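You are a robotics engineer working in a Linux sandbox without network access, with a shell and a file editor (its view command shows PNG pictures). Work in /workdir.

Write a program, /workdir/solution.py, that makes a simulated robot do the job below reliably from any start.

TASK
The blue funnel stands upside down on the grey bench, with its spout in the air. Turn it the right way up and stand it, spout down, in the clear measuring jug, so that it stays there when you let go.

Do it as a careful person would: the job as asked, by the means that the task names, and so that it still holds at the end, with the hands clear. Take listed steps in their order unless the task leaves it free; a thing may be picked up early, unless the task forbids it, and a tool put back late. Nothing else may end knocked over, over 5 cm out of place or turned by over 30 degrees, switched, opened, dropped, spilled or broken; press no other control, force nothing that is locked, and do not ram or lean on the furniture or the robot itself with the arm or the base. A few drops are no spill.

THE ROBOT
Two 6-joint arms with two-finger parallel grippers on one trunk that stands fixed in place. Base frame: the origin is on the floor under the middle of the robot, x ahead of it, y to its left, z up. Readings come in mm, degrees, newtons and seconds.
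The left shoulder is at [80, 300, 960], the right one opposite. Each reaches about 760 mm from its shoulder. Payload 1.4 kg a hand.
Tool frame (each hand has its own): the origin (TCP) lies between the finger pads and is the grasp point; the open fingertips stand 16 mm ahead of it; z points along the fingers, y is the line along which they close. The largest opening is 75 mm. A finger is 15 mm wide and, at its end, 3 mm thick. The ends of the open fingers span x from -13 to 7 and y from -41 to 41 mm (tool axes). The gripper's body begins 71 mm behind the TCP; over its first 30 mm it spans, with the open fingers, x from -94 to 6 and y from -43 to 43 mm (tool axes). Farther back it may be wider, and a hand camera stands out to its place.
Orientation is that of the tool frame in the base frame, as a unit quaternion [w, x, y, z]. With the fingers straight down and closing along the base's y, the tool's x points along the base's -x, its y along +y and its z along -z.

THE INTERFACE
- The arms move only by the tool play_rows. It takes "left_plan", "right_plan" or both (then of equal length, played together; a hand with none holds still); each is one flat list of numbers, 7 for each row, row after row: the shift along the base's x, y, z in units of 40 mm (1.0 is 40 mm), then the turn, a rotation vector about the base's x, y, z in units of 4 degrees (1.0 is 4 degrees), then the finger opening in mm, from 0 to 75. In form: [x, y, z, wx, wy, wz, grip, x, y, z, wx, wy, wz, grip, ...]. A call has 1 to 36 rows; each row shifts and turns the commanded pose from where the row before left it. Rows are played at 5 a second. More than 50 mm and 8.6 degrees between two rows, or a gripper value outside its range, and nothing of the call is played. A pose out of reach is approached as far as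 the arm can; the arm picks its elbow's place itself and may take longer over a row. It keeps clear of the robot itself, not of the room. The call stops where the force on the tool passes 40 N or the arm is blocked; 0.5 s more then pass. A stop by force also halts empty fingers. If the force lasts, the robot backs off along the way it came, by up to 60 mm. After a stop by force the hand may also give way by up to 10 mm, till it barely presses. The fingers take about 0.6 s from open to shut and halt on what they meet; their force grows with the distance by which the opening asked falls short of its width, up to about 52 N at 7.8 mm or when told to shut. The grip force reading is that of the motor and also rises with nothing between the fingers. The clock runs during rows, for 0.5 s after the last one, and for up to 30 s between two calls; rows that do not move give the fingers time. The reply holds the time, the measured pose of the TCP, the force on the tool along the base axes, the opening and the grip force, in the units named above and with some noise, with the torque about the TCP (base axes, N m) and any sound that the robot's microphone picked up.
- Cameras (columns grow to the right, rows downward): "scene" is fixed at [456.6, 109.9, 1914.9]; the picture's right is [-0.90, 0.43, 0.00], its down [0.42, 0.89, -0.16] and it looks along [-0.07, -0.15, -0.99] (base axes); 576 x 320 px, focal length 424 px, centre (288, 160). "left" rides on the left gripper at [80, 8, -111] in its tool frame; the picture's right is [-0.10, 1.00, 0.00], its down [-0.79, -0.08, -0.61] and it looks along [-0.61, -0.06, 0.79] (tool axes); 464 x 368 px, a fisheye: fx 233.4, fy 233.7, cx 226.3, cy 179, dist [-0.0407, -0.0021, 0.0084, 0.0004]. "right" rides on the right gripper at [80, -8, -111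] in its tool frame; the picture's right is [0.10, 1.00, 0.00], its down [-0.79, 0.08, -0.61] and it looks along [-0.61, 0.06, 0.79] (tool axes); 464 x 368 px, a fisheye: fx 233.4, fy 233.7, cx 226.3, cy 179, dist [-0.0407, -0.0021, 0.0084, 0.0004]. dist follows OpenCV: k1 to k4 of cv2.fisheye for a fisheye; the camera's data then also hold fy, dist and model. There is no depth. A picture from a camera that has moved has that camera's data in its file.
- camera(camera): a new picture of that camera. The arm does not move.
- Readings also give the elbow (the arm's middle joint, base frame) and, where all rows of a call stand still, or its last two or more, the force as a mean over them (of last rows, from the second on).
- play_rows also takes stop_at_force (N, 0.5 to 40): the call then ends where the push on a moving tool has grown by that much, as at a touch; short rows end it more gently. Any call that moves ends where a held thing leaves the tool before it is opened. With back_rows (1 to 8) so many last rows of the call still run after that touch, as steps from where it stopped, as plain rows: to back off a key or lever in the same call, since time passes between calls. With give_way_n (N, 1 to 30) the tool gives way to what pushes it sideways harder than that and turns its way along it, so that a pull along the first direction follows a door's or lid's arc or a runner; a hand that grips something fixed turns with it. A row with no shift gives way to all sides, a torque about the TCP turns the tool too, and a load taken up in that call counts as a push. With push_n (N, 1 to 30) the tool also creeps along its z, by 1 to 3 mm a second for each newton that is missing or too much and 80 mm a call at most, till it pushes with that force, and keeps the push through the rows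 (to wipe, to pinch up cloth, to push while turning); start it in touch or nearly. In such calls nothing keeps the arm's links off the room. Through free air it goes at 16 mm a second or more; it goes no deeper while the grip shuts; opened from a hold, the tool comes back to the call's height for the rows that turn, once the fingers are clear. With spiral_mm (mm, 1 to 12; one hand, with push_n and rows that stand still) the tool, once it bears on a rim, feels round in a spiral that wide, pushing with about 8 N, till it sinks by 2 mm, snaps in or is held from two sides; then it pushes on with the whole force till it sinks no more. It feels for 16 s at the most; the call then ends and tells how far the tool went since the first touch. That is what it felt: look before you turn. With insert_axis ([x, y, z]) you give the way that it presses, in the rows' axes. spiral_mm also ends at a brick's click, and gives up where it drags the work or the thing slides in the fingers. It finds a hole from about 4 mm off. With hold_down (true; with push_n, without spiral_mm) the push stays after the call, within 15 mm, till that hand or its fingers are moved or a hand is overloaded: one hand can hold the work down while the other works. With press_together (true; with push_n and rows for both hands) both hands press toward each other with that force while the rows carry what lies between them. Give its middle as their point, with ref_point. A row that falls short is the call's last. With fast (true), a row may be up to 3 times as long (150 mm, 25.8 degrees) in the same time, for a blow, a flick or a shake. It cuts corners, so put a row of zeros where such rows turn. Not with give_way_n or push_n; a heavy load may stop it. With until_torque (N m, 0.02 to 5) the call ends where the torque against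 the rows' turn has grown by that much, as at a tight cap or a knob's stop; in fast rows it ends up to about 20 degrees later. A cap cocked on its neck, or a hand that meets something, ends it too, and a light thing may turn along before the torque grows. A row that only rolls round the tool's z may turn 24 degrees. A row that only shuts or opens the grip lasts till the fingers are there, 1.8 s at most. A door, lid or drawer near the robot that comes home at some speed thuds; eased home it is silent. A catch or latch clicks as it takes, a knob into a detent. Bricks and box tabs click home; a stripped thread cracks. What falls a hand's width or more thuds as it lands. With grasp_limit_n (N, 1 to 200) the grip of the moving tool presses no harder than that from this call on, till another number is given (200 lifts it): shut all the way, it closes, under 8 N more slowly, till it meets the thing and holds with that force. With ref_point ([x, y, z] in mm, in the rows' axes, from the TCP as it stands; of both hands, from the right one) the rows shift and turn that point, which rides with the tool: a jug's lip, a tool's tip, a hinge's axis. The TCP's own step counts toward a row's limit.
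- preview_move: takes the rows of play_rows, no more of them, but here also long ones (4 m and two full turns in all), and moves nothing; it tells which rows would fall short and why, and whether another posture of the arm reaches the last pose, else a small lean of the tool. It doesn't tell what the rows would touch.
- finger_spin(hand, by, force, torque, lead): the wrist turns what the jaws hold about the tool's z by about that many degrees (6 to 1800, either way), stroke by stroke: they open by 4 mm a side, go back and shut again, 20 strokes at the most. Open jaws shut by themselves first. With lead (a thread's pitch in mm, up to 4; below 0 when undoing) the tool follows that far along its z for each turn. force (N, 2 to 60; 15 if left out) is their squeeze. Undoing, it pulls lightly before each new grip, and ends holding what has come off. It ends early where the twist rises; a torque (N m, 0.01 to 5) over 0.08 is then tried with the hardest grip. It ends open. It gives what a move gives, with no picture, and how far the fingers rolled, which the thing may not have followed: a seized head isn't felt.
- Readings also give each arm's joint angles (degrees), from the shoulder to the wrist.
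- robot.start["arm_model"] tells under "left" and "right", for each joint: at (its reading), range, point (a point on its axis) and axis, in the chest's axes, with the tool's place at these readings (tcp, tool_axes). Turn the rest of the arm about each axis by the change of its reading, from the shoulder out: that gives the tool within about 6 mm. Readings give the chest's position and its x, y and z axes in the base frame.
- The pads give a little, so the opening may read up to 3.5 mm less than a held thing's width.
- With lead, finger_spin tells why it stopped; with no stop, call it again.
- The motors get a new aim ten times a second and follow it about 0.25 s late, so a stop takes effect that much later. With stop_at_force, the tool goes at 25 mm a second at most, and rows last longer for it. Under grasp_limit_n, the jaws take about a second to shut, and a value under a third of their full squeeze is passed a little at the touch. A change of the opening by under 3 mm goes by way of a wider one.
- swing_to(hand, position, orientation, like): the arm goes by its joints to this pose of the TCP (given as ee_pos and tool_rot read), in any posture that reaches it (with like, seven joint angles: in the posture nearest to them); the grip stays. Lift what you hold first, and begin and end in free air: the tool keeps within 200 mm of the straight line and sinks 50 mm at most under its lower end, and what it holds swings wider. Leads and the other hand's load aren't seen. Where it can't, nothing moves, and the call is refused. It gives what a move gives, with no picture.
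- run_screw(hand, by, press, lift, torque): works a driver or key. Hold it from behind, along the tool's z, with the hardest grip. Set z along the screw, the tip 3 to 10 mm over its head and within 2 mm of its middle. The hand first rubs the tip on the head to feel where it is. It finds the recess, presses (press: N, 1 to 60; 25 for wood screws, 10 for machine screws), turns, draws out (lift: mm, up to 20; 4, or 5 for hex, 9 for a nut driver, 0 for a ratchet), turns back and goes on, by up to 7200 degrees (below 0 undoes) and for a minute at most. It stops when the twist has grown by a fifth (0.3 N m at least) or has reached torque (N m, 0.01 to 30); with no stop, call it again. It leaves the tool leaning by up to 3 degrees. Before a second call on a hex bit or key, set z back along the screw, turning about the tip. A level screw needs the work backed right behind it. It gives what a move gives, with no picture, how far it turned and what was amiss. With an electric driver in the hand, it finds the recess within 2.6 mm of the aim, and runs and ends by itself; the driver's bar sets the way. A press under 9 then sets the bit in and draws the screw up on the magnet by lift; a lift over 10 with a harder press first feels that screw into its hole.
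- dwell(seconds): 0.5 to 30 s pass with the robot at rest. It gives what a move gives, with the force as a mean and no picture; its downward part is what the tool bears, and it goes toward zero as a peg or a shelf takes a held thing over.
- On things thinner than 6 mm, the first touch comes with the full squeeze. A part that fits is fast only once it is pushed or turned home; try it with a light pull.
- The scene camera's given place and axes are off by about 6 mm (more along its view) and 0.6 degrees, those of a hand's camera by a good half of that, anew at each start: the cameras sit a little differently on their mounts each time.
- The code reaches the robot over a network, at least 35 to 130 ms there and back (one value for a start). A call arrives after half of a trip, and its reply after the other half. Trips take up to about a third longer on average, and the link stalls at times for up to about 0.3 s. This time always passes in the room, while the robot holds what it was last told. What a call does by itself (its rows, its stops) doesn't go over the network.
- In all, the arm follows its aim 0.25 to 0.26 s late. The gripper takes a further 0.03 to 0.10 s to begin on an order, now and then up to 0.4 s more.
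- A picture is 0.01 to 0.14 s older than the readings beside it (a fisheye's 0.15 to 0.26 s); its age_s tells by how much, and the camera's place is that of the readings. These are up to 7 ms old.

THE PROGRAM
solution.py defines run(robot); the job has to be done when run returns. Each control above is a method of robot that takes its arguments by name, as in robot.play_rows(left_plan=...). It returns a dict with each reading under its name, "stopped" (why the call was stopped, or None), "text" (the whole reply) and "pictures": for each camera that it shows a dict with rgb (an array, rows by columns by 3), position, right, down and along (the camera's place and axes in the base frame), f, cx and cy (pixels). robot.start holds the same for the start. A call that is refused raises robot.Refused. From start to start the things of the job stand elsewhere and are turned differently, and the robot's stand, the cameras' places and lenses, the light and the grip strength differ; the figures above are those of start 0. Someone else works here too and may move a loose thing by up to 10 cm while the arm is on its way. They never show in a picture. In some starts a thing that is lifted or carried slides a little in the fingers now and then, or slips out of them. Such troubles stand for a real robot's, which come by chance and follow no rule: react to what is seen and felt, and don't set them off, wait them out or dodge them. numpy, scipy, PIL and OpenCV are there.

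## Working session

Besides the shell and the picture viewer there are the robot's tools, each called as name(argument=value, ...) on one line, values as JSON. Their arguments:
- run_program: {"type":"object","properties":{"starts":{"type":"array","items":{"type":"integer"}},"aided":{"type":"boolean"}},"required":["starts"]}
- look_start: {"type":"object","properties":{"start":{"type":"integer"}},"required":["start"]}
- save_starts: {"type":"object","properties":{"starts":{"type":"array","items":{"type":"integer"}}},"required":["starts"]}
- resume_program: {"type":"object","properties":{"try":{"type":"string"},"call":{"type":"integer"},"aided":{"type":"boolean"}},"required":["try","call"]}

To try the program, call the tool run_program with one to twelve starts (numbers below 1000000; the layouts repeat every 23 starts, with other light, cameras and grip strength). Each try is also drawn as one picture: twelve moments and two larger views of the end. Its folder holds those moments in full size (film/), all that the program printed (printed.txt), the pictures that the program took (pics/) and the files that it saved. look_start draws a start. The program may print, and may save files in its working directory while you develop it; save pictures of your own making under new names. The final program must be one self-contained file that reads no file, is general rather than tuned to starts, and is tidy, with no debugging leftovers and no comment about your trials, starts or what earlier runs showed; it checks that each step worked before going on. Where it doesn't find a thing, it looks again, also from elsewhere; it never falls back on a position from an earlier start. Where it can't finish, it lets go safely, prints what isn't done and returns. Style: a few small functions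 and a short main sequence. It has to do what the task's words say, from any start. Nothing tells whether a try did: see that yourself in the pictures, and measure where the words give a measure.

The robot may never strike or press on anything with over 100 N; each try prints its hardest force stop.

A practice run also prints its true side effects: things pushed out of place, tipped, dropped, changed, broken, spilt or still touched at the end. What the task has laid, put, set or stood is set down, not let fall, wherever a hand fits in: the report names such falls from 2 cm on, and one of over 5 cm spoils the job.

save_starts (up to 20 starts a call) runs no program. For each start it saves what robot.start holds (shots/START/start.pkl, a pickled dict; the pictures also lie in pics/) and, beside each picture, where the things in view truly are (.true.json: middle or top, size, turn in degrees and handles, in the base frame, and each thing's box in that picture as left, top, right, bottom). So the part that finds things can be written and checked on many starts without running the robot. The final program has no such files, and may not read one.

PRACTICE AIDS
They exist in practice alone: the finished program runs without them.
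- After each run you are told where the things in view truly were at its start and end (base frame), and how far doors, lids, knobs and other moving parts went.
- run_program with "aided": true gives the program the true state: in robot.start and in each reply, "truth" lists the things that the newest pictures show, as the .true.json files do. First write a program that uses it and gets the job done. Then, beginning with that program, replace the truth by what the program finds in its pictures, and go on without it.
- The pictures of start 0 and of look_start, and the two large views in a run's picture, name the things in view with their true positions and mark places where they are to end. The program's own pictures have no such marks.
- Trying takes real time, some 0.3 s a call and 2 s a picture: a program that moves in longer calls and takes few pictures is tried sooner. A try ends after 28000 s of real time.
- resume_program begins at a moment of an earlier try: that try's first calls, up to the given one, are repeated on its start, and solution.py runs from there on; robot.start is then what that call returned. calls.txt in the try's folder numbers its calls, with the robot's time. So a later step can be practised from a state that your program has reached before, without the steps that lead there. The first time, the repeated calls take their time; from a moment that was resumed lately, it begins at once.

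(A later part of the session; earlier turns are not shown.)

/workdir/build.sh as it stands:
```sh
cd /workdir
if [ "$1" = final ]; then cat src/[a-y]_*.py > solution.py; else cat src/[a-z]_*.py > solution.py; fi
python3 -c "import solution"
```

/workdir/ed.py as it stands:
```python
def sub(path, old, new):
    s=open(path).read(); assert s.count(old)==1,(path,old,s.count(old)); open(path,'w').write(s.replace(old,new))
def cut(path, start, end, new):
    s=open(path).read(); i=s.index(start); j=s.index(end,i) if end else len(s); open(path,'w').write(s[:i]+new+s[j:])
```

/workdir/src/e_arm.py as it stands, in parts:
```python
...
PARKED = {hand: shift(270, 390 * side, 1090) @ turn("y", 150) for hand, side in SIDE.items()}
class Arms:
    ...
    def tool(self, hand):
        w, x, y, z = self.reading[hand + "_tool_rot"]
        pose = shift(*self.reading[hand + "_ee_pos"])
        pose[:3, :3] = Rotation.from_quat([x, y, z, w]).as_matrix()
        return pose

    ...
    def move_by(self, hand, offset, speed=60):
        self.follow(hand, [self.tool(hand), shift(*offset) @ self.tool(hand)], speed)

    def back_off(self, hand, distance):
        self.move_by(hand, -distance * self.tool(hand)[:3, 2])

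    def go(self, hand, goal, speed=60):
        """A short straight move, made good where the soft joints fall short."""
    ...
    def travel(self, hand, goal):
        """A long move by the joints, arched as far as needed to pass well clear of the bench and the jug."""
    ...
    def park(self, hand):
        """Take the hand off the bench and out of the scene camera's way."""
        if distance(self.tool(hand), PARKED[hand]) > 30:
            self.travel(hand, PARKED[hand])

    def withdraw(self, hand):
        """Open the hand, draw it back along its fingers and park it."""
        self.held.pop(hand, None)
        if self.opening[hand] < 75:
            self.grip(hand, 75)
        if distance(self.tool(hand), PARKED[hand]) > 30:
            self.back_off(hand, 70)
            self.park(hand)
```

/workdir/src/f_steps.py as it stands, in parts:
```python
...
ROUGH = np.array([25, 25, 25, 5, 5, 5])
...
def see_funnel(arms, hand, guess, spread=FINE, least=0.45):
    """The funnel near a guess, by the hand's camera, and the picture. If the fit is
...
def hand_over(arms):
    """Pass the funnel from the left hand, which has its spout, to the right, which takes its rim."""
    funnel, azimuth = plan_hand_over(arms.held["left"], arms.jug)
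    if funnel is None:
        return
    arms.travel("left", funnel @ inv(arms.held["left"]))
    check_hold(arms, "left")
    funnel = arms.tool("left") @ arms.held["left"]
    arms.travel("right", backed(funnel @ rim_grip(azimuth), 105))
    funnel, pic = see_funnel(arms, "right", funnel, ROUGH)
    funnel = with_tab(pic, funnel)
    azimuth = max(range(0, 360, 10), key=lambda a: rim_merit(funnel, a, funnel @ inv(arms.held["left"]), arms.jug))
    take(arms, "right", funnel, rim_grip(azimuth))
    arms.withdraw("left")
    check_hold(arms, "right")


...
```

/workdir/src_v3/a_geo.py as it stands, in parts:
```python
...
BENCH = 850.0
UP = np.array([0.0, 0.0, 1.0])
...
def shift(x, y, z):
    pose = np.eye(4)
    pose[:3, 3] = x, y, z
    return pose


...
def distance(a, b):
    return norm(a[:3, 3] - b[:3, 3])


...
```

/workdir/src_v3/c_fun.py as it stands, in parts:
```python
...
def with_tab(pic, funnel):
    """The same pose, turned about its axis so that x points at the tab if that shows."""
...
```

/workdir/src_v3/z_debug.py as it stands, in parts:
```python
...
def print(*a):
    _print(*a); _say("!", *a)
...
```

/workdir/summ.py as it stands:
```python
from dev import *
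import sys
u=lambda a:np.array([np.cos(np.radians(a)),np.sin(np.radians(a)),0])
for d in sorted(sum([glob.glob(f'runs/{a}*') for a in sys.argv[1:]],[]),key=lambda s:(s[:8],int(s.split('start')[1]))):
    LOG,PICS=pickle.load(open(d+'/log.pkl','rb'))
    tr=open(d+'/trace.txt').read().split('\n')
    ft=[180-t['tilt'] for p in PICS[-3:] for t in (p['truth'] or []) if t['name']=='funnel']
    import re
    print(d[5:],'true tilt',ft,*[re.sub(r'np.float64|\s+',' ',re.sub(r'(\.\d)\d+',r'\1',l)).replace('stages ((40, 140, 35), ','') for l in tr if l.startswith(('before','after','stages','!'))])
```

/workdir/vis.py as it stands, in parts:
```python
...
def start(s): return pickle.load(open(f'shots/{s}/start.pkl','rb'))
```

```bash
cd /workdir && for s in 0 1 3 5 6 9; do echo == $s; tail -7 runs/032_start$s/trace.txt | cut -c1-270; done; cat runs/032_start3/trace.txt | cut -c1-150
```

```text
== 0
45 t79 right 25 [456.9 146.3 982. ] q [43 42 59 31 78 25] F [-3 -4 -1] o 8.0 52.1
46 t86 right 36 [463.1 155.2 944. ] q [44 42 70 16 78 25] F [3 2 5] o 7.8 51.7
47 t88 right 5 [458.4 151.1 927.2] q [44 43 71 16 78 25] F [-2 -2  1] o 75.0 0.1
48 t91 right 9 [430.3 106.5 958.5] q [42 30 84 18 77 24] F [5 3 0] o 75.0 0.0
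49 t98 right 36 [ 275.2 -389.5 1102.2] q [-28 -18  92  79  76 -25] F [2 0 4] o 75.0 0.1
50 t100 right 5 [ 269.2 -392.  1094.4] q [-29 -19  95  78  76 -26] F [1 0 1] o 75.0 0.0
! Not done: the funnel does not stand in the jug.
== 1
20 t30 right 0 [ 272.2 -390.4 1090.6] q [-28 -20  97  76  76 -25] F [2 1 1] o 75.1 0.1
21 t32 left 4 [478.9 158.2 987.5] q [19 10 99 30 92  3] F [ 4 -2  0] o 15.9 51.8
22 t40 left 36 [484.7 155.7 950.5] q [ 19  10 109  16  92   3] F [0 0 4] o 15.9 51.6
23 t42 left 5 [482.3 156.2 940.5] q [ 19  11 109  16  92   3] F [1 0 2] o 74.7 0.0
24 t44 left 9 [436.  169.2 984.1] q [ 20   0 111  27  93   4] F [ 3 -1  1] o 74.7 0.2
25 t48 left 17 [ 268.   391.1 1087.9] q [-29 -20  97  76  76 -26] F [ 2 -1 -4] o 74.7 0.1
! Not done: the funnel does not stand in the jug.
== 3
45 t82 right 27 [593.2 103.  965.7] q [31 56 48 16 64  1] F [-2 -2  1] o 5.0 54.3
46 t90 right 36 [600.7 109.2 912.7] q [31 58 58 -1 64  1] F [0 0 4] o 5.0 54.3
47 t92 right 5 [596.1 106.6 894.9] q [31 59 59 -1 64  1] F [-3 -2  1] o 74.9 0.1
48 t94 right 9 [559.4  53.  901.2] q [28 45 81 -5 61  0] F [ 7  4 -1] o 74.9 0.1
49 t100 right 36 [ 424.8 -334.2 1194.8] q [-12  15  40  87  71 -18] F [0 1 0] o 74.9 0.0 right hand out of reach, approached as far as the arm can: row 27 (row 27: joint 4 at its end (1 is at the shoulder); short by 10.0 mm and 1.0 degrees)
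50 t102 right 8 [ 397.  -338.4 1162.2] q [-13   3  63  78  72 -18] F [2 0 4] o 74.9 0.0
! Not done: the funnel does not stand in the jug.
== 5
21 t31 right 0 [ 270.8 -389.8 1088.8] q [-28 -20  97  76  76 -25] F [1 0 0] o 75.1 0.1
22 t33 left 6 [500.7 143.  991.9] q [19 16 91 32 86 -5] F [-4  2 -2] o 16.3 54.0
23 t41 left 36 [509.3 139.2 940.2] q [ 19  18 102  17  86  -5] F [1 1 4] o 16.3 53.9
24 t43 left 5 [506.8 140.  931. ] q [ 19  18 102  17  86  -5] F [-1  1  0] o 75.1 0.1
25 t45 left 9 [464.1 157.1 975.5] q [ 18   7 106  26  86  -5] F [ 3 -3  1] o 75.1 0.1
26 t50 left 19 [ 269.   392.  1087.4] q [-29 -20  97  76  76 -26] F [ 2 -1 -2] o 75.1 0.1
! Not done: the funnel does not stand in the jug.
== 6
21 t30 right 0 [ 271.1 -390.7 1087.8] q [-28 -20  97  76  76 -25] F [ 1  0 -1] o 75.0 0.0
22 t32 left 9 [447.2 -27.5 994.8] q [41 25 78 36 95  5] F [-4  4 -2] o 15.6 56.3
23 t40 left 36 [452.8 -32.8 953.8] q [42 25 87 24 95  5] F [ 1 -2  6] o 15.9 56.4
24 t43 left 5 [453.2 -32.7 954.5] q [42 25 87 24 95  5] F [ 1 -1  1] o 74.7 0.0
25 t45 left 9 [411.3  -5.4 984.6] q [42 15 94 30 95  5] F [ 4 -2  1] o 74.7 0.0
26 t51 left 26 [ 270.6  393.3 1092.8] q [-29 -19  96  77  77 -26] F [1 0 1] o 74.7 0.1
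! Not done: the funnel does not stand in the jug.
== 9
56 t105 right 25 [478.  161.6 986.6] q [43 50 44 37 78 25] F [ 0 -1  1] o 7.4 51.4
57 t113 right 36 [484.1 170.3 929.2] q [43 49 61 17 78 25] F [1 0 4] o 7.4 51.4
58 t115 right 5 [479.1 165.8 914.6] q [43 50 62 18 78 25] F [-1 -1  2] o 74.5 0.0
59 t117 right 9 [448.4 121.1 939.9] q [42 36 79 17 77 24] F [4 2 0] o 74.5 0.1
60 t123 right 36 [ 431.2 -279.1 1173.4] q [-2 17 41 87 76 -7] F [-2  2 -6] o 74.5 0.1 right hand out of reach, approached as far as the arm can: row 24 (row 24: joint 4 at its end (1 is at the shoulder); short by 22.0 mm and 2.0 degrees)
61 t124 right 6 [ 417.2 -280.8 1164.3] q [-2 10 53 82 76 -7] F [4 0 3] o 74.5 0.0
! Not done: the funnel does not stand in the jug.
1 t4 left 15 [ 271.6  390.8 1089.8] q [-28 -20  97  76  77 -25] F [ 1 -1  2] o 74.9 0.1
2 t7 right 15 [ 272.6 -391.1 1090.1] q [-28 -20  97  76  76 -25] F [2 0 1] o 74.9 0.0
3 camera scene pic 0
   find_funnel pic 0 [642.6 122.5 850. ] [ -0.  -0. 100.] q 97.0 1.3s
4 camera scene pic 1
   find_jug pic 1 [ 620.  -122.8  850. ] [  0.   0. 100.] q 72.0 0.3s
5 t14 left 21 [ 529.8  157.6 1037.1] q [17 33 52 63 89  0] F [-6  2 -4] o 74.9 0.0
6 camera left pic 2
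   see_funnel pic 2 [659.  120.9 853.5] [ -1.   2. 100.] d [16.4 -1.6  3.5] [-1.  -0.7  0. ] q 96
7 t16 left 7 [601.7 137.5 992.6] q [17 31 74 24 90  1] F [ 6 -2  1] o 74.9 0.0
8 t17 left 4 [606.5 136.6 996.7] q [17 31 74 23 90  1] F [-3  1  0] o 74.9 0.0
9 t18 left 4 [608.  137.1 989.5] q [16 32 74 23 90  1] F [-4  1  0] o 74.9 0.0
10 camera left pic 3
   see_funnel pic 3 [658.8 129.9 857.8] [  0.  -0. 100.] d [-0.2  9.   4.2] [ 1.   0.9 -0. ] q 89
11 t20 left 6 [639.7 134.6 974.5] q [16 41 62 26 90  0] F [-7  1 -1] o 74.9 0.2
12 t22 left 4 [638.9 135.6 973.5] q [16 41 62 27 90  0] F [-1 -1  1] o 74.9 0.0
13 t23 left 4 [638.  136.4 971.7] q [16 41 62 27 90  0] F [ 3 -2  1] o 74.9 0.1
14 camera left pic 4
   see_funnel pic 4 [658.3 131.2 857.8] [  3.  -1. 100.] d [-0.5  1.3  0. ] [0.6 1.7 0. ] q 86
15 t25 left 7 [659.7 130.9 952.2] q [16 50 51 31 90  0] F [-9  2 -2] o 40.1 0.0
16 t27 left 5 [659.9 130.9 952.4] q [16 50 51 31 90  0] F [-6  2  0] o 14.2 54.2
17 camera left pic 5
   see_funnel pic 5 [658.9 132.9 857.6] [  8.  -3. 100.] d [1.4 0.8 0.1] [1.  3.1 0.1] q 88
!take [-4.2  1.1  5. ] 14.2
18 t29 left 8 [659.7 131.4 998.5] q [16 56 28 48 90  0] F [-7  2 -3] o 14.2 53.9
19 camera left pic 6
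   see_funnel pic 6 [656.9 134.  903.7] [11. -4. 99.] d [-0.1  0.3 -0. ] [ 0.4  1.  -0. ] q 87
20 t35 left 24 [ 581.3  156.3 1100.2] q [ 1 29 67 38 52 86] F [7 0 2] o 14.2 54.3
21 camera left pic 7
   see_funnel pic 7 [ 579.3   61.4 1094.1] [  4. 100.   4.] d [ 1.  -0.3  1. ] [ 1.9 -0.1  2.6] q 76
22 t41 right 26 [ 457.3  -14.7 1075.3] q [ 29   4 132 -54  68  -3] F [ 2 -1  2] o 74.9 0.0
23 camera right pic 8
   see_funnel pic 8 [ 589.8   59.1 1089.2] [-2. 99. 12.] d [10.5 -2.4 -4.9] [ 4.7 -0.2  3.7] q 83
24 t44 right 15 [ 492.9    7.7 1109.2] q [ 25  10 105 -21  59  15] F [-4 -2 -2] o 74.9 0.1
25 t46 right 4 [ 498.6    5.3 1109.5] q [ 24  11 104 -20  59  15] F [-5 -2 -2] o 74.9 0.0
26 camera right pic 9
   see_funnel pic 9 [ 587.    55.1 1088.5] [-0. 99. 11.] d [-2.8 -3.9 -0.7] [-0.8  0.1 -1.1] q 82
27 t48 right 6 [ 515.5   28.6 1105.2] q [ 27  17  97 -18  62  15] F [-4 -4 -1] o 74.9 0.1
28 t49 right 4 [ 515.2   31.6 1110.4] q [ 27  17  96 -18  62  15] F [-3 -2 -2] o 74.9 0.0
29 t50 right 4 [ 515.4   32.7 1110.3] q [ 28  17  96 -18  63  15] F [-1 -1  0] o 74.9 0.0
30 camera right pic 10
   see_funnel pic 10 [ 584.8   56.5 1089.2] [-1. 99. 11.] d [-2.2  1.4  0.7] [ 0.2 -0.   0.3] q 78
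31 t53 right 7 [ 529.8   56.6 1103.2] q [ 29  22  90 -17  64  15] F [-4 -3 -1] o 40.1 0.0
32 t54 right 4 [ 529.3   57.7 1104.6] q [ 29  22  90 -17  64  15] F [-4 -3 -1] o 40.1 0.0
33 t56 right 5 [ 527.6   60.  1106.9] q [ 29  22  90 -17  64  16] F [-4 -2 -2] o 6.0 54.4
34 camera right pic 11
   see_funnel pic 11 [ 581.8   54.  1095.4] [  0. 100.   6.] d [-0.9 -5.9  5.4] [-3.8  0.1 -0.9] q 66 14 66 67 67 66 66 67
!take [-5.4  0.1 -4.1] 6.0
35 t58 left 5 [ 581.   156.1 1102.1] q [ 1 28 68 37 51 86] F [ 1  0 -1] o 74.9 0.0
36 t61 left 9 [ 543.7  200.  1139.7] q [-5 22 68 47 47 81] F [ 2 -1 -1] o 74.9 0.2
37 t66 left 22 [ 268.6  391.1 1098.7] q [-30 -19  94  79  75 -26] F [1 0 3] o 74.9 0.1
38 camera right pic 12
   see_funnel pic 12 [ 581.5   45.8 1093.6] [13. 99. -4.] d [-0.8 -7.4 -0.9] [-5.5  0.7 -7. ] q 76
39 t71 right 24 [ 543.  -144.8 1119. ] q [ 23   3 103   6  92 -81] F [4 2 2] o 5.0 53.7
40 camera right pic 13
   see_funnel pic 13 [ 579.8 -131.7 1160. ] [ 63.  20. -75.] d [ 0.3  1.6 -0.5] [ 0.1 -0.2  0.1] q 75
   fit_jug pic 13 [ 626.7 -112.8  842.8] [  4.  -1. 100.] d [ 6.7 10.  -7.2] [ 0.3  2.3 -8.4] q [64. 42.] 0.2s
! Trouble in carry_on: simulated: no jug
41 t73 right 0 [ 543.  -144.9 1119. ] q [ 23   3 103   6  92 -81] F [3 2 1] o 5.0 54.5
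42 t74 right 4 [ 556.9 -142.5 1135.8] q [ 23   6  95  10  91 -79] F [-4  0 -3] o 5.0 53.7
43 camera right pic 14
   see_funnel pic 14 [ 594.2 -130.6 1176.9] [ 62.  21. -75.] d [0.  0.3 0.1] [ 0.2 -0.1  0.1] q 77
   fit_jug pic 14 [ 625.2 -111.8  842.3] [  5.  -1. 100.] d [-1.5  1.  -0.5] [-0.   0.4 -0.2] q [67. 44.] 0.2s
! Trouble in carry_on: simulated: no jug
44 t76 right 0 [ 557.  -142.6 1135.9] q [ 23   6  95  10  91 -79] F [-4 -1 -3] o 5.0 54.1
45 t82 right 27 [593.2 103.  965.7] q [31 56 48 16 64  1] F [-2 -2  1] o 5.0 54.3
46 t90 right 36 [600.7 109.2 912.7] q [31 58 58 -1 64  1] F [0 0 4] o 5.0 54.3
47 t92 right 5 [596.1 106.6 894.9] q [31 59 59 -1 64  1] F [-3 -2  1] o 74.9 0.1
48 t94 right 9 [559.4  53.  901.2] q [28 45 81 -5 61  0] F [ 7  4 -1] o 74.9 0.1
49 t100 right 36 [ 424.8 -334.2 1194.8] q [-12  15  40  87  71 -18] F [0 1 0] o 74.9 0.0 right hand out of reach, approached as far as the arm can: ro
50 t102 right 8 [ 397.  -338.4 1162.2] q [-13   3  63  78  72 -18] F [2 0 4] o 74.9 0.0
! Not done: the funnel does not stand in the jug.
```

View /workdir/runs/032_start3/film.png

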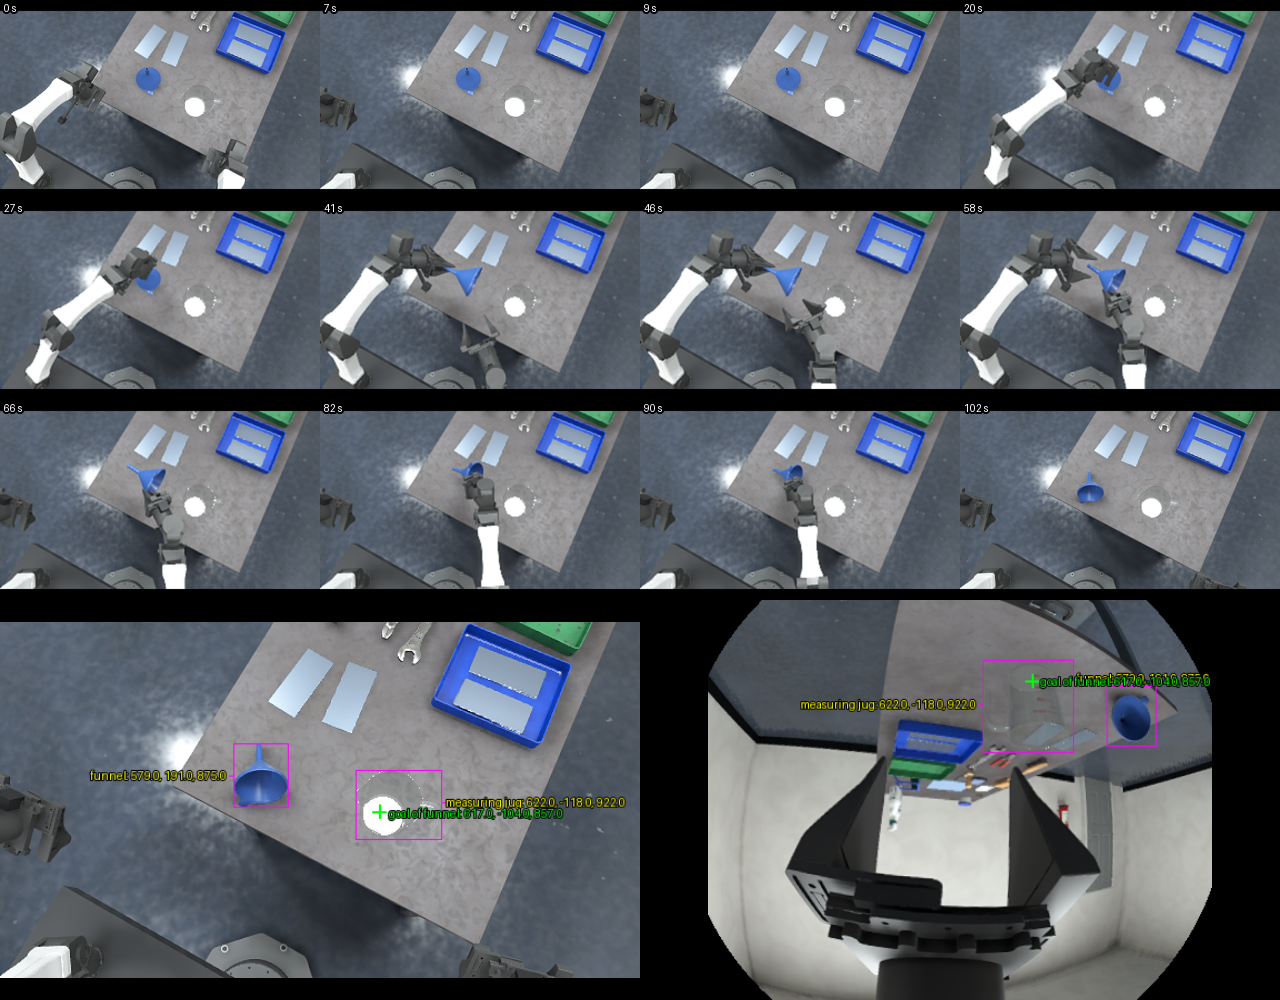

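```bash
cd /workdir && python3 - <<'EOF'
from ed import sub
sub('src/e_arm.py','''        if distance(self.tool(hand), PARKED[hand]) > 30:
            self.travel(hand, PARKED[hand])
''','''        if self.tool(hand)[2, 3] < BENCH + 130:
            self.move_by(hand, (BENCH + 160 - self.tool(hand)[2, 3]) * UP)
        if distance(self.tool(hand), PARKED[hand]) > 30:
            self.travel(hand, PARKED[hand])
''')
EOF
grep -h "^[12] t" runs/030_start*/trace.txt | head -4; grep -n "ee_pos" -r start0/*.txt 2>/dev/null | head; python3 - <<'EOF'
import pickle,glob
import numpy as np
P=[pickle.load(open(f,'rb')) for f in glob.glob('/workdir/shots/*/start.pkl')]
print(len(P)); 
for h in('left','right'):
    a=np.array([p[h+'_ee_pos'] for p in P]); print(a.min(0),a.max(0))
EOF
```

```text
1 t4 left 15 [ 272.8  391.3 1091.3] q [-29 -20  96  76  76 -25] F [3 0 2] o 75.0 0.1
2 t7 right 15 [ 272.3 -390.8 1089.9] q [-28 -20  97  76  76 -25] F [ 2 -2  1] o 75.0 0.0
1 t4 left 15 [ 272.1  390.5 1089.7] q [-28 -20  97  76  77 -25] F [2 0 0] o 75.0 0.1
2 t7 right 15 [ 271.1 -390.3 1089.9] q [-28 -20  97  76  76 -25] F [1 0 2] o 75.0 0.1
40
[393.9 297.4 884.3] [399.4 303.4 891.5]
[ 304.1 -303.   882.8] [ 399.2 -297.8  885.9]
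```

```bash
cd /workdir && python3 - <<'EOF'
from ed import sub
sub('src/e_arm.py','''        if self.tool(hand)[2, 3] < BENCH + 130:
            self.move_by(hand, (BENCH + 160 - self.tool(hand)[2, 3]) * UP)
''','')
sub('src/e_arm.py','''            self.back_off(hand, 70)
            self.park(hand)''','''            self.move_by(hand, -70 * self.tool(hand)[:3, 2])
            if self.tool(hand)[2, 3] < BENCH + 120:
                self.move_by(hand, 80 * UP)
            self.park(hand)''')
sub('src/e_arm.py','''    def back_off(self, hand, distance):
        self.move_by(hand, -distance * self.tool(hand)[:3, 2])

''','')
sub('src/e_arm.py','Open the hand, draw it back along its fingers and park it.','Open the hand, draw it back along its fingers and off the bench, and park it.')
EOF
grep -n back_off src/*.py; sh build.sh && echo built
```

```text
built
```

run_program(starts=[100,101,102,103,104,105,106,107,108,109,110,111], aided=true)

```text
start 100: the program ran to its end; ended at 103 s after 59 calls; force stops 0; side effects: none; picture: runs/033_start100/film.png
truly, at the start (base frame, mm): funnel middle [549.0, 213.0, 912.0], turned 165.0 degrees; measuring jug middle [609.0, -168.0, 922.0], turned -4.0 degrees; steel coupon middle [770.0, 260.0, 851.0], turned 174.0 degrees; steel coupon middle [790.0, 140.0, 851.0], turned -175.0 degrees
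truly, at the end (base frame, mm): funnel middle [590.0, -173.0, 942.0], turned -125.0 degrees; measuring jug middle [608.0, -168.0, 922.0], turned -4.0 degrees
Done: the funnel stands in the jug.

start 101: the program ran to its end; ended at 100 s after 55 calls; force stops 0; side effects: none; picture: runs/033_start101/film.png
truly, at the start (base frame, mm): funnel middle [528.0, 173.0, 912.0], turned -89.0 degrees; measuring jug middle [519.0, -101.0, 922.0], turned 170.0 degrees; steel coupon middle [720.0, 260.0, 851.0], turned 174.0 degrees; steel coupon middle [740.0, 140.0, 851.0], turned -175.0 degrees
truly, at the end (base frame, mm): funnel middle [536.0, -92.0, 942.0], turned 102.0 degrees; measuring jug middle [519.0, -102.0, 922.0], turned 170.0 degrees
Done: the funnel stands in the jug.

start 102: the program ran to its end; ended at 98 s after 54 calls; force stops 0; side effects: none; picture: runs/033_start102/film.png
truly, at the start (base frame, mm): funnel middle [565.0, 234.0, 912.0], turned -75.0 degrees; measuring jug middle [516.0, -73.0, 922.0], turned 154.0 degrees; steel coupon middle [770.0, 260.0, 851.0], turned 174.0 degrees; steel coupon middle [790.0, 140.0, 851.0], turned -175.0 degrees
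truly, at the end (base frame, mm): funnel middle [533.0, -66.0, 942.0], turned 106.0 degrees; measuring jug middle [516.0, -73.0, 922.0], turned 154.0 degrees
Done: the funnel stands in the jug.

start 103: the program ran to its end; ended at 118 s after 67 calls; force stops 0; side effects: none; picture: runs/033_start103/film.png
truly, at the start (base frame, mm): funnel middle [635.0, 116.0, 912.0], turned -103.0 degrees; measuring jug middle [615.0, -170.0, 922.0], turned -176.0 degrees; steel coupon middle [820.0, 210.0, 851.0], turned 174.0 degrees
truly, at the end (base frame, mm): funnel middle [641.0, -157.0, 943.0], turned 90.0 degrees; measuring jug middle [616.0, -170.0, 922.0], turned -176.0 degrees
truly, parts that move: safety drawer slides from 0 (shut) to 400 (open) mm: 0 at the start, 0 to 0 on the way, 0 at the end
Done: the funnel stands in the jug.

start 104: the program ran to its end; ended at 139 s after 77 calls; force stops 0; side effects: none; picture: runs/033_start104/film.png
truly, at the start (base frame, mm): funnel middle [572.0, 82.0, 912.0], turned -108.0 degrees; measuring jug middle [675.0, -136.0, 922.0], turned 166.0 degrees; steel coupon middle [770.0, 160.0, 851.0], turned 174.0 degrees; safety drawer middle [758.0, 122.0, 734.0], slid to 0.0 (shut 0.0, open 400.0)
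truly, at the end (base frame, mm): funnel middle [699.0, -130.0, 943.0], turned 76.0 degrees; measuring jug middle [675.0, -135.0, 922.0], turned 166.0 degrees
truly, parts that move: safety drawer slides from 0 (shut) to 400 (open) mm: 0 at the start, 0 to 0 on the way, 0 at the end
18 left stopped in row 11 (left hand): the held thing left the tool; the commanded pose is now the measured 
Trouble in carry_on: the left hand was stopped: stopped in row 11 (left hand): the held thing left the tool; the commanded pose is now the measured one
Done: the funnel stands in the jug.

start 105: the program ran to its end; ended at 97 s after 54 calls; force stops 0; side effects: none; picture: runs/033_start105/film.png
truly, at the start (base frame, mm): funnel middle [453.0, 36.0, 912.0], turned 75.0 degrees; measuring jug middle [472.0, -235.0, 922.0], turned 113.0 degrees; steel coupon middle [720.0, 210.0, 851.0], turned 174.0 degrees; steel coupon middle [740.0, 90.0, 851.0], turned -175.0 degrees
truly, at the end (base frame, mm): funnel middle [490.0, -250.0, 942.0], turned -65.0 degrees; measuring jug middle [473.0, -235.0, 922.0], turned 114.0 degrees
Done: the funnel stands in the jug.

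start 106: the program ran to its end; ended at 127 s after 74 calls; force stops 0; side effects: none; picture: runs/033_start106/film.png
truly, at the start (base frame, mm): funnel middle [466.0, 174.0, 912.0], turned 127.0 degrees; measuring jug middle [507.0, -84.0, 922.0], turned -90.0 degrees; steel coupon middle [720.0, 210.0, 851.0], turned 174.0 degrees; steel coupon middle [740.0, 90.0, 851.0], turned -175.0 degrees
truly, at the end (base frame, mm): funnel middle [513.0, -79.0, 943.0], turned -86.0 degrees; measuring jug middle [507.0, -82.0, 922.0], turned -92.0 degrees
Trouble in carry_on: the right hand cannot reach there
Done: the funnel stands in the jug.

start 107: the program ran to its end; ended at 103 s after 60 calls; force stops 0; side effects: none; picture: runs/033_start107/film.png
truly, at the start (base frame, mm): funnel middle [520.0, 178.0, 912.0], turned -138.0 degrees; measuring jug middle [450.0, -137.0, 922.0], turned -49.0 degrees; steel coupon middle [720.0, 160.0, 851.0], turned 174.0 degrees; safety drawer middle [708.0, 122.0, 734.0], slid to 0.0 (shut 0.0, open 400.0); steel coupon middle [740.0, 40.0, 851.0], turned -175.0 degrees
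truly, at the end (base frame, mm): funnel middle [433.0, -120.0, 942.0], turned 139.0 degrees; measuring jug middle [450.0, -137.0, 922.0], turned -49.0 degrees
truly, parts that move: safety drawer slides from 0 (shut) to 400 (open) mm: 0 at the start, 0 to 0 on the way, 0 at the end
Done: the funnel stands in the jug.

start 108: the program ran to its end; ended at 100 s after 54 calls; force stops 0; side effects: none; picture: runs/033_start108/film.png
truly, at the start (base frame, mm): funnel middle [499.0, 128.0, 912.0], turned -175.0 degrees; measuring jug middle [574.0, -126.0, 922.0], turned 11.0 degrees; steel coupon middle [770.0, 210.0, 851.0], turned 174.0 degrees; steel coupon middle [790.0, 90.0, 851.0], turned -175.0 degrees
truly, at the end (base frame, mm): funnel middle [559.0, -120.0, 942.0], turned 131.0 degrees; measuring jug middle [574.0, -126.0, 922.0], turned 11.0 degrees
Done: the funnel stands in the jug.

start 109: the program ran to its end; ended at 104 s after 59 calls; force stops 0; side effects: none; picture: runs/033_start109/film.png
truly, at the start (base frame, mm): funnel middle [480.0, 209.0, 912.0], turned -56.0 degrees; measuring jug middle [469.0, -148.0, 922.0], turned 129.0 degrees; steel coupon middle [720.0, 260.0, 851.0], turned 174.0 degrees; steel coupon middle [740.0, 140.0, 851.0], turned -175.0 degrees
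truly, at the end (base frame, mm): funnel middle [486.0, -156.0, 942.0], turned 52.0 degrees; measuring jug middle [468.0, -148.0, 922.0], turned 129.0 degrees
Done: the funnel stands in the jug.

start 110: the program ran to its end; ended at 132 s after 80 calls; force stops 0; side effects: none; picture: runs/033_start110/film.png
truly, at the start (base frame, mm): funnel middle [465.0, 202.0, 912.0], turned -69.0 degrees; measuring jug middle [638.0, -166.0, 922.0], turned 86.0 degrees; steel coupon middle [770.0, 210.0, 851.0], turned 174.0 degrees; steel coupon middle [790.0, 90.0, 851.0], turned -175.0 degrees
truly, at the end (base frame, mm): funnel middle [649.0, -168.0, 944.0], turned 53.0 degrees; measuring jug middle [638.0, -166.0, 922.0], turned 87.0 degrees
Trouble in carry_on: the funnel could not be lined up with the jug
Done: the funnel stands in the jug.

start 111: the program ran to its end; ended at 114 s after 65 calls; force stops 0; side effects: none; picture: runs/033_start111/film.png
truly, at the start (base frame, mm): funnel middle [488.0, 191.0, 912.0], turned 12.0 degrees; measuring jug middle [537.0, -209.0, 922.0], turned -34.0 degrees; steel coupon middle [770.0, 210.0, 851.0], turned 174.0 degrees; steel coupon middle [790.0, 90.0, 851.0], turned -175.0 degrees
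truly, at the end (base frame, mm): funnel middle [546.0, -208.0, 943.0], turned -45.0 degrees; measuring jug middle [537.0, -209.0, 922.0], turned -34.0 degrees
Trouble in carry_on: the funnel has moved
Done: the funnel stands in the jug.
```

```bash
cd /workdir && python3 summ.py 033; echo; sed -n '20,40p' runs/033_start104/trace.txt | cut -c1-170; echo; grep -B22 -A14 "Trouble" runs/033_start106/trace.txt | cut -c1-170; echo;  grep -B32 -A3 "Trouble" runs/033_start110/trace.txt | cut -c1-170
```

```text
033_start100 true tilt [3, 2, 2] !take [0.3 1.1 1.4] 15.8 !take [-12. -1.7 -7. ] 8.5 before [ 8.3 0.2 187.2] 0.3 after [ 1. 3.7 156.3] 5.1 ! Done: the funnel stands in the jug.
033_start101 true tilt [6, 4, 4] !take [-1.1 -1.5 1.3] 16.4 !take [ 3.6 2.9 -3. ] 5.9 before [ 0.5 -0.1 184. ] 6.1 after [ 2.1 0.5 155.6] 5.0 ! Done: the funnel stands in the jug.
033_start102 true tilt [2, 5, 5] !take [1.7 1.1 0.3] 16.4 !take [-3.1 -0.7 -3.7] 5.7 before [ 5.7 0.7 176.8] 2.1 after [ -0.4 0.7 153.9] 5.1 ! Done: the funnel stands in the jug.
033_start103 true tilt [3, 8, 8] !take [-3.5 -0.5 4.7] 15.8 !take [-10.6 1.6 -2.3] 7.9 before [ 9.8 -1.6 180.2] 0.3 after [ -6. 2. 157.5] 10.2 ! Done: the funnel stands in the jug.
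033_start104 true tilt [11, 5, 5] !take [ 0.2 -1.3 0.2] 15.9 ! Trouble in carry_on: the left hand was stopped: stopped in row 11 (left hand): the held thing left the tool; the commanded pose is now the measured one !take [-2. -1.1 -3.7] 16.2 !take [-5.8 1.7 -3.2] 5.8 before [ -3.3 -0.2 187.8] 12.2 after [ -5. -1.2 150.3] 6.1 ! Done: the funnel stands in the jug.
033_start105 true tilt [2, 7, 7] !take [-1.7 -1.9 -0.3] 16.2 !take [-7.7 1.4 -1.5] 8.3 before [ 9. 0.4 181.2] 0.4 after [ 1.2 -1.7 156.2] 9.2 ! Done: the funnel stands in the jug.
033_start106 true tilt [3, 3, 3] !take [ 1.9 -0.2 1.8] 15.6 ! Trouble in carry_on: the right hand cannot reach there !take [-6. 1.2 -0.9] 5.5 before [ 7.3 -1. 176.3] 0.3 after [ 3.1 -2.6 154. ] 4.0 ! Done: the funnel stands in the jug.
033_start107 true tilt [3, 1, 1] !take [ 2.4 4.6 -0.1] 16.1 !take [-7.9 2.5 -3. ] 6.0 before [ 7.7 0. 179.7] 0.7 after [ 1.1 -3.5 154.9] 2.4 ! Done: the funnel stands in the jug.
033_start108 true tilt [2, 3, 3] !take [-0.1 -1. 1.9] 16.1 !take [-8.4 2.4 -1.5] 8.2 before [ 10.2 0.3 180.5] 0.4 after [ 4.4 1.8 153. ] 5.8 ! Done: the funnel stands in the jug.
033_start109 true tilt [3, 3, 3] !take [-0.3 -1. 0.7] 15.7 !take [-4.9 -1.1 -4.8] 5.8 before [ 9.2 -1.6 180.3] 0.3 after [ -2.4 -0.4 157. ] 2.4 ! Done: the funnel stands in the jug.
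033_start110 true tilt [2, 5, 5] !take [ 0.1 -0.9 1.9] 16.0 !take [-4.3 0.8 -4. ] 7.4 ! Trouble in carry_on: the funnel could not be lined up with the jug before [ 8.5 0.7 183. ] 0.4 after [ -2.5 -5.4 157.4] 7.5 ! Done: the funnel stands in the jug.
033_start111 true tilt [3, 12, 12] ! Trouble in carry_on: the funnel has moved !take [ 3.2 -1.5 0.1] 15.1 !take [-5. 1.4 -1. ] 6.1 before [ 9.8 -0. 180.3] 1.0 after [ -0.8 -0.3 155. ] 12.2 ! Done: the funnel stands in the jug.

15 camera left pic 5
   see_funnel pic 5 [573.4  82.9 858.8] [  4.   3. 100.] d [-3.8 -0.2 -0.1] [ 0.6  2.  -0.1] q 88
!take [ 0.2 -1.3  0.2] 15.9
16 t28 left 8 [ 574.    87.9 1001.8] q [22 39 54 47 88  2] F [-7  2 -3] o 15.4 57.7
17 camera left pic 6
   see_funnel pic 6 [571.2  87.6 900.8] [  4.  -2. 100.] d [ 1.9  3.9 -5.9] [ 2.7 -0.3 -0.1] q 84
18 t31 left 25 [ 579.8   95.2 1010.8] q [14 39 55 45 70 32] F [-2  1 -1] o 0.0 44.7 stopped in row 11 (left hand): the held thing left the tool; the commanded pose is now
! Trouble in carry_on: the left hand was stopped: stopped in row 11 (left hand): the held thing left the tool; the commanded pose is now the measured one
19 t32 right 0 [ 273.7 -390.5 1090. ] q [-28 -20  97  76  77 -25] F [0 1 0] o 75.1 0.0
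20 t34 left 5 [ 580.2   95.6 1012.4] q [14 39 55 45 70 32] F [-2  1 -1] o 74.5 0.1
21 t36 left 9 [ 547.2  125.5 1056.2] q [11 31 58 52 69 30] F [ 6 -1  2] o 74.5 0.1
22 t41 left 21 [ 270.8  392.1 1097.3] q [-30 -19  95  77  75 -27] F [2 0 2] o 74.5 0.1
23 camera scene pic 7
   find_funnel pic 7 [576.8  84.3 850. ] [  0.  -0. 100.] q 97.0 1.3s
24 camera scene pic 8
   find_jug pic 8 [ 681.6 -130.8  850. ] [  0.   0. 100.] q 100.0 0.3s
25 t48 left 21 [ 464.6  131.3 1034. ] q [23 19 73 57 90  0] F [-5  2 -2] o 74.5 0.0
26 camera left pic 9
   see_funnel pic 9 [586.8  71.7 857.3] [ -0.   4. 100.] d [ 10.  -12.6   7.3] [-2.1 -0.2 -0. ] q 97
27 t50 left 7 [ 540.5   99.5 1014.9] q [21 28 68 42 85 -3] F [-5  2 -2] o 74.5 0.1
28 t52 left 5 [ 549.3   95.8 1000.7] q [21 31 67 41 85 -3] F [-6  1 -2] o 74.5 0.0

13 t22 left 7 [473.3 157.7 972. ] q [ 19   6 110  18  92   6] F [-4  1 -1] o 40.2 0.1
14 t24 left 5 [473.7 157.7 971.7] q [ 19   6 110  18  92   6] F [-4  0  0] o 15.6 59.0
15 camera left pic 5
   see_funnel pic 5 [480.3 152.6 874.4] [ -7.   5. 100.] d [-1.8  1.  -2.9] [ 0.8  1.  -0. ] q 88
!take [ 1.9 -0.2  1.8] 15.6
16 t26 left 8 [ 477.9  156.5 1016.2] q [19  6 99 29 92  6] F [-2  0 -3] o 15.6 58.9
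17 camera left pic 6
   see_funnel pic 6 [484.7 151.2 918.7] [ -6.   5. 100.] d [ 0.6 -0.4 -0.2] [ 0.   0.4 -0. ] q 88
18 t32 left 26 [ 559.1  155.9 1113.8] q [  1  16 113 -43  54  88] F [ 0 -1  1] o 15.6 58.4
19 camera left pic 7
   see_funnel pic 7 [ 579.9   58.4 1114.1] [-17.  99.   1.] d [ 1.1 -1.7  1.3] [ 0.   0.  -1.3] q 60 39 60 63 50 64 40 64
20 t38 right 22 [ 489.8  -42.8 1171.4] q [16 17 69 29 43  6] F [-5 -2 -3] o 74.9 0.0
21 camera right pic 8
   see_funnel pic 8 [ 610.4   59.8 1063. ] [-26.  96.   6.] d [ 30.5   1.5 -51.1] [2.6 0.3 5.3] q 83
22 t40 right 11 [ 547.5  -10.6 1121.8] q [17 38 50 32 37  7] F [-5 -2 -2] o 74.9 0.0
23 t42 right 4 [ 548.1   -9.8 1114.2] q [17 38 50 32 37  6] F [-7 -1 -4] o 74.9 0.0
24 camera right pic 9
   see_funnel pic 9 [ 615.    57.2 1070.4] [-25.  97.   6.] d [ 4.6 -2.6  7.4] [ 0.1  0.  -0.2] q 80
25 t44 right 6 [ 559.5   17.9 1113.8] q [19 46 37 35 38  8] F [-6 -2 -2] o 74.9 0.1
26 t45 right 4 [ 562.    18.9 1114.1] q [20 46 37 35 39  9] F [-5 -2 -2] o 74.9 0.1
27 camera right pic 10
   see_funnel pic 10 [ 615.    56.2 1073.4] [-25.  97.   6.] d [-0.  -1.1  3. ] [-0.2 -0.1 -0.1] q 81
! Trouble in carry_on: the right hand cannot reach there
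28 t46 right 0 [ 562.    19.  1114.1] q [20 46 37 35 39  9] F [-4 -2 -2] o 74.9 0.2
29 t48 right 5 [ 561.9   19.  1114.1] q [20 46 37 35 39  9] F [-4 -2 -2] o 74.9 0.0
30 t50 right 9 [ 547.7  -39.8 1121.9] q [14 37 49 37 34  4] F [7 2 2] o 74.9 0.0
31 t56 right 22 [ 270.3 -393.4 1097.7] q [-30 -19  95  77  75 -27] F [1 0 1] o 74.9 0.0
32 t57 left 4 [ 554.3  157.5 1101.1] q [  1  16 116 -46  54  89] F [ 1 -1  0] o 15.6 58.8
33 camera left pic 11
   see_funnel pic 11 [ 575.4   59.9 1101.7] [-18.  98.   1.] d [ 0.2 -0.1 -0.5] [ 0.  -0.   0.5] q 65 45 65 65 51 65 40 66
34 t63 right 22 [ 482.5  -41.  1159.2] q [17 16 72 30 44  5] F [-5 -2 -4] o 74.9 0.1
35 camera right pic 12
   see_funnel pic 12 [ 605.1   61.1 1050.7] [-26.  96.   5.] d [ 29.7   1.2 -51. ] [2.6 0.4 4.7] q 84
36 t66 right 11 [ 538.3   -9.1 1099. ] q [17 31 66 18 38  6] F [-5 -3 -1] o 74.9 0.0
37 t67 right 4 [ 539.8   -9.2 1101.2] q [17 31 66 17 38  6] F [1 0 2] o 74.9 0.0
38 t68 right 4 [ 538.5   -9.  1093.7] q [17 31 68 16 38  6] F [3 0 3] o 74.9 0.0
39 camera right pic 13

44 t77 right 4 [ 563.2 -207.6 1109.3] q [ 13   7  93  22  83 -88] F [-4 -1 -4] o 6.7 60.1
45 camera right pic 15
   see_funnel pic 15 [ 603.6 -192.  1142.9] [ 50.  20. -84.] d [-0.1 -0.9  0.3] [-0.1  0.2  0. ] q 88
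   fit_jug pic 15 [ 645.4 -173.1  872.7] [ -5.  -1. 100.] d [ 0.4  0.9 -2.3] [-0.1 -0.  -1.7] q [47. 34.] 0.2s
46 t81 right 15 [ 578.9 -199.2 1061.4] q [ 14  23  71  46  85 -90] F [-3 -1 -2] o 6.7 60.2
47 t82 right 4 [ 579.3 -200.4 1060.7] q [ 14  23  71  46  85 -90] F [-4 -1 -1] o 6.7 60.2
48 t83 right 4 [ 579.3 -199.1 1058.5] q [ 14  23  72  45  85 -90] F [1 0 2] o 6.7 59.8
49 camera right pic 16
   see_funnel pic 16 [ 627.2 -179.1 1077.2] [ 24.   9. -97.] d [0.3 0.3 0.1] [-0.2  0.  -0. ] q 85
   fit_jug pic 16 [ 644.8 -174.   869.3] [ -4.  -1. 100.] d [-0.6 -0.8 -3.4] [ 0.1  0.3 -1.5] q [36. 23.] 0.2s
50 t86 right 11 [ 595.5 -192.  1038. ] q [ 15  42  40  70  86 -90] F [-8 -3 -5] o 6.7 60.2
51 t88 right 4 [ 596.  -192.7 1044. ] q [ 15  44  35  73  87 -90] F [-3  0 -1] o 6.7 59.3
52 t89 right 4 [ 594.7 -193.6 1029.5] q [ 15  44  38  72  87 -90] F [8 2 3] o 6.7 59.9
53 camera right pic 17
   see_funnel pic 17 [ 645.1 -173.6 1036.4] [   1.    1. -100.] d [-0.5 -0.5  1. ] [ 0.1 -0.   0. ] q 81
   fit_jug pic 17 [ 647.  -176.6  873. ] [ -5.  -2. 100.] d [ 2.2 -2.6  3.7] [ 0.3 -0.7 -2.5] q [30. 16.] 0.2s
54 t91 right 5 [ 596.7 -195.6 1045.7] q [ 15  42  38  71  87 -91] F [7 2 3] o 6.7 59.8
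55 camera right pic 18
   see_funnel pic 18 [ 647.  -175.1 1054.7] [   5.    1. -100.] d [ 0.4 -0.  -0.1] [-0.3 -0.1 -0. ] q 82
   fit_jug pic 18 [ 649.  -176.   867.6] [ -5.  -2. 100.] d [ 1.9  0.6 -5.4] [0.1 0.4 0.9] q [31. 17.] 0.2s
56 t93 right 4 [ 597.3 -197.2 1047.7] q [ 14  42  38  71  86 -91] F [-4 -1 -2] o 6.7 59.8
57 t94 right 5 [ 597.5 -197.  1038.8] q [ 14  42  40  70  86 -91] F [-6 -1 -3] o 6.7 59.6
58 camera right pic 19
   see_funnel pic 19 [ 647.7 -176.1 1047.3] [   5.    2. -100.] d [-0.1  0.3 -0.2] [0.1 0.  0. ] q 83
   fit_jug pic 19 [ 647.7 -179.3  872.9] [ -5.  -1. 100.] d [-1.2 -3.3  5.3] [-0.4 -0.2 -0.7] q [25. 18.] 0.2s
59 t96 right 4 [ 597.5 -198.  1047.5] q [ 14  42  38  71  86 -91] F [-6 -2 -4] o 6.7 59.7
60 t98 right 4 [ 597.3 -198.1 1045.9] q [ 14  42  37  72  86 -91] F [-6 -2 -3] o 6.7 60.7
61 camera right pic 20
   see_funnel pic 20 [ 647.5 -177.6 1055.1] [   5.    1. -100.] d [-0.  -0.2  0.5] [-0.1  0.  -0. ] q 82
   fit_jug pic 20 [ 649.3 -176.6  867. ] [ -5.  -1. 100.] d [ 1.6  2.7 -5.9] [-0.3  0.1  1.7] q [36. 19.] 0.2s
62 t103 right 22 [ 556.9 -211.8 1143.3] q [ 12   1 100  10  82 -86] F [2 1 2] o 6.7 60.2
63 t104 right 4 [ 554.8 -213.2 1153.4] q [ 12   0 101   9  81 -86] F [4 1 2] o 6.7 60.0
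! Trouble in carry_on: the funnel could not be lined up with the jug
64 t105 right 0 [ 554.8 -213.2 1153.4] q [ 12   0 101   9  81 -86] F [3 2 2] o 6.7 60.0
65 t107 right 4 [ 557.  -211.8 1156. ] q [ 12   0 102   7  81 -88] F [0 0 2] o 6.7 59.7
66 camera right pic 21
```

```bash
cd /workdir && cat > t20.py <<'EOF'
import glob,pickle,numpy as np,sys
import solution as S
np.set_printoptions(precision=0,suppress=True)
rows=[]
for d in sorted(sum([glob.glob(f'runs/{a}*') for a in sys.argv[1:]],[])):
    LOG,PICS=pickle.load(open(d+'/log.pkl','rb'))
    for l in LOG:
        p=PICS[l['pic']]
        if l['fn']=='fit_funnel' and p['name']=='right' and l['args'] and np.array_equal(l['args'][0],S.ROUGH) and l['guess'][2,3]>1000:
            off=(l['out'][0]-l['guess'])[:3,3]
            # least elbow of the right hand while open and near
            q=[x['reading']['right_joint angles'] for x in PICS[l['pic']+1:l['pic']+4] if x['name']=='right']
            q=np.delete(np.array(q),2,1)[-1] if q else None
            ql=np.delete(p['reading']['left_joint angles'],2)
            print(d[5:],off,round(np.linalg.norm(off)),'R',q,'L',ql)
EOF
python3 t20.py 026 030 033
```

```text
026_start25 [ 3. 12. -5.] 13 R [31. 22. 71. 16. 54. 10.] L [ -2.   6. 124. -42.  49.  88.]
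026_start26 [ 8.  0. -5.] 9 R [ 36.  12. 100. -18.  71.  14.] L [ 1. 14. 84. 35. 58. 86.]
026_start27 [-2.  1. -1.] 2 R [30. 24. 65. 25. 54. 12.] L [ -0.   6. 124. -42.  51.  88.]
026_start28 [ 0.  6. 27.] 27 R [38. 13. 86. -3. 76. 20.] L [-3. 22. 75. 40. 38. 81.]
026_start29 [-16.   3.  31.] 35 R [ 32.  10. 105. -31.  56.   6.] L [  0.   5. 123. -41.  51.  89.]
026_start30 [-0.  7.  4.] 8 R [36. 15. 85.  4. 75. 21.] L [-2. 24. 76. 38. 37. 81.]
026_start31 [-12.  12.  29.] 33 R [ 41.  13. 114. -49.  78.  -8.] L [-3. 23. 76. 39. 37. 81.]
026_start32 [-6. 12. -3.] 14 R [30. 25. 62. 26. 51. 11.] L [  0.   5. 125. -44.  52.  89.]
026_start33 [  6.   2. -30.] 31 R [29. 29. 61. 26. 57. 34.] L [-3. 22. 77. 38. 38. 82.]
026_start34 [-26.  10.  51.] 58 R [37. 12. 90. -6. 72. 20.] L [-1. 16. 84. 35. 50. 85.]
026_start35 [ 1.  9. -4.] 10 R [37. 15. 91. -6. 77. 18.] L [-3. 24. 76. 38. 36. 81.]
026_start36 [ -8.   7. -10.] 15 R [31. 27. 58. 30. 62. 36.] L [-2. 22. 77. 39. 38. 82.]
030_start0 [ 10.  10. -13.] 19 R [29. 32. 59. 18. 63. 23.] L [-1. 36. 57. 43. 39. 82.]
030_start11 [-23.  15.  53.] 60 R [ 35.  18.  91. -20.  76.  10.] L [-2. 38. 60. 40. 37. 83.]
030_start12 [-2. 10. -5.] 12 R [33. 21. 84. -4. 73. 15.] L [-2. 36. 59. 41. 37. 83.]
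030_start15 [ -1.   1. -15.] 15 R [30. 29. 64. 17. 67. 24.] L [-2. 37. 58. 41. 37. 83.]
030_start17 [-0.  9. 13.] 16 R [31. 27. 65. 13. 67. 22.] L [-1. 37. 56. 43. 38. 82.]
030_start18 [-22.   3.  33.] 40 R [ 33.  16.  92. -19.  70.  14.] L [-1. 34. 60. 41. 40. 84.]
030_start3 [10. -3. -4.] 11 R [ 30.  22.  91. -19.  65.  16.] L [ 0. 30. 66. 38. 50. 85.]
030_start4 [ 6. 12.  2.] 14 R [31. 29. 62. 16. 69. 20.] L [-1. 36. 58. 40. 38. 83.]
033_start100 [ 6. 10. 20.] 23 R [30. 40. 36. 36. 63. 21.] L [ -2.  30.  96. -41.  35.  90.]
033_start101 [-12.  -1. -17.] 21 R [27. 35. 48. 32. 57. 25.] L [-1. 35. 59. 41. 38. 83.]
033_start102 [  6.  -3. -26.] 27 R [25. 36. 52. 26. 55. 29.] L [-1. 36. 57. 42. 39. 82.]
033_start103 [-18.  10.  55.] 59 R [ 31.  20.  89. -19.  65.  16.] L [ 1. 28. 69. 36. 52. 87.]
033_start104 [ 2.  6. -9.] 11 R [31. 27. 73.  7. 69. 23.] L [-1. 38. 60. 39. 37. 82.]
033_start105 [-6.  9. -7.] 13 R [25. 34. 56. 21. 45. 13.] L [  2.  18. 113. -44.  54.  87.]
033_start106 [ 31.   1. -51.] 60 R [20. 46. 37. 35. 39.  9.] L [  1.  16. 114. -43.  54.  88.]
033_start106 [ 30.   1. -51.] 59 R [22. 43. 51. 19. 42. 11.] L [  1.  16. 116. -46.  54.  89.]
033_start107 [ 10.   9. -15.] 20 R [30. 33. 57. 18. 65. 25.] L [-1. 37. 55. 43. 39. 83.]
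033_start108 [ 3.  8. -1.] 9 R [ 33.  20. 100. -34.  73.  10.] L [-2. 37. 57. 42. 36. 82.]
033_start109 [ 5. 11. 12.] 17 R [31. 25. 70.  6. 68. 20.] L [-1. 35. 59. 41. 38. 84.]
033_start110 [-17.   3.  30.] 34 R [ 33.  17.  92. -19.  71.  13.] L [-1. 34. 60. 41. 40. 84.]
033_start111 [17.  3. -8.] 19 R [30. 26. 72.  6. 67. 15.] L [-2. 36. 57. 42. 38. 81.]
```

```bash
cd /workdir && python3 - <<'EOF'
from ed import sub
sub('src/f_steps.py','''    funnel, pic = see_funnel(arms, "right", funnel, ROUGH)
    funnel = with_tab(pic, funnel)
''','''    seen, pic = see_funnel(arms, "right", funnel, ROUGH)
    if distance(seen, funnel) > 40:  # the arms' readings disagree, so they meet half way
        half = (funnel - seen)[:3, 3] / 2
        arms.move_by("left", half)
        seen, pic = see_funnel(arms, "right", shift(*half) @ seen, ROUGH)
    funnel = with_tab(pic, seen)
''')
EOF
sh build.sh && echo built
```

```text
built
```

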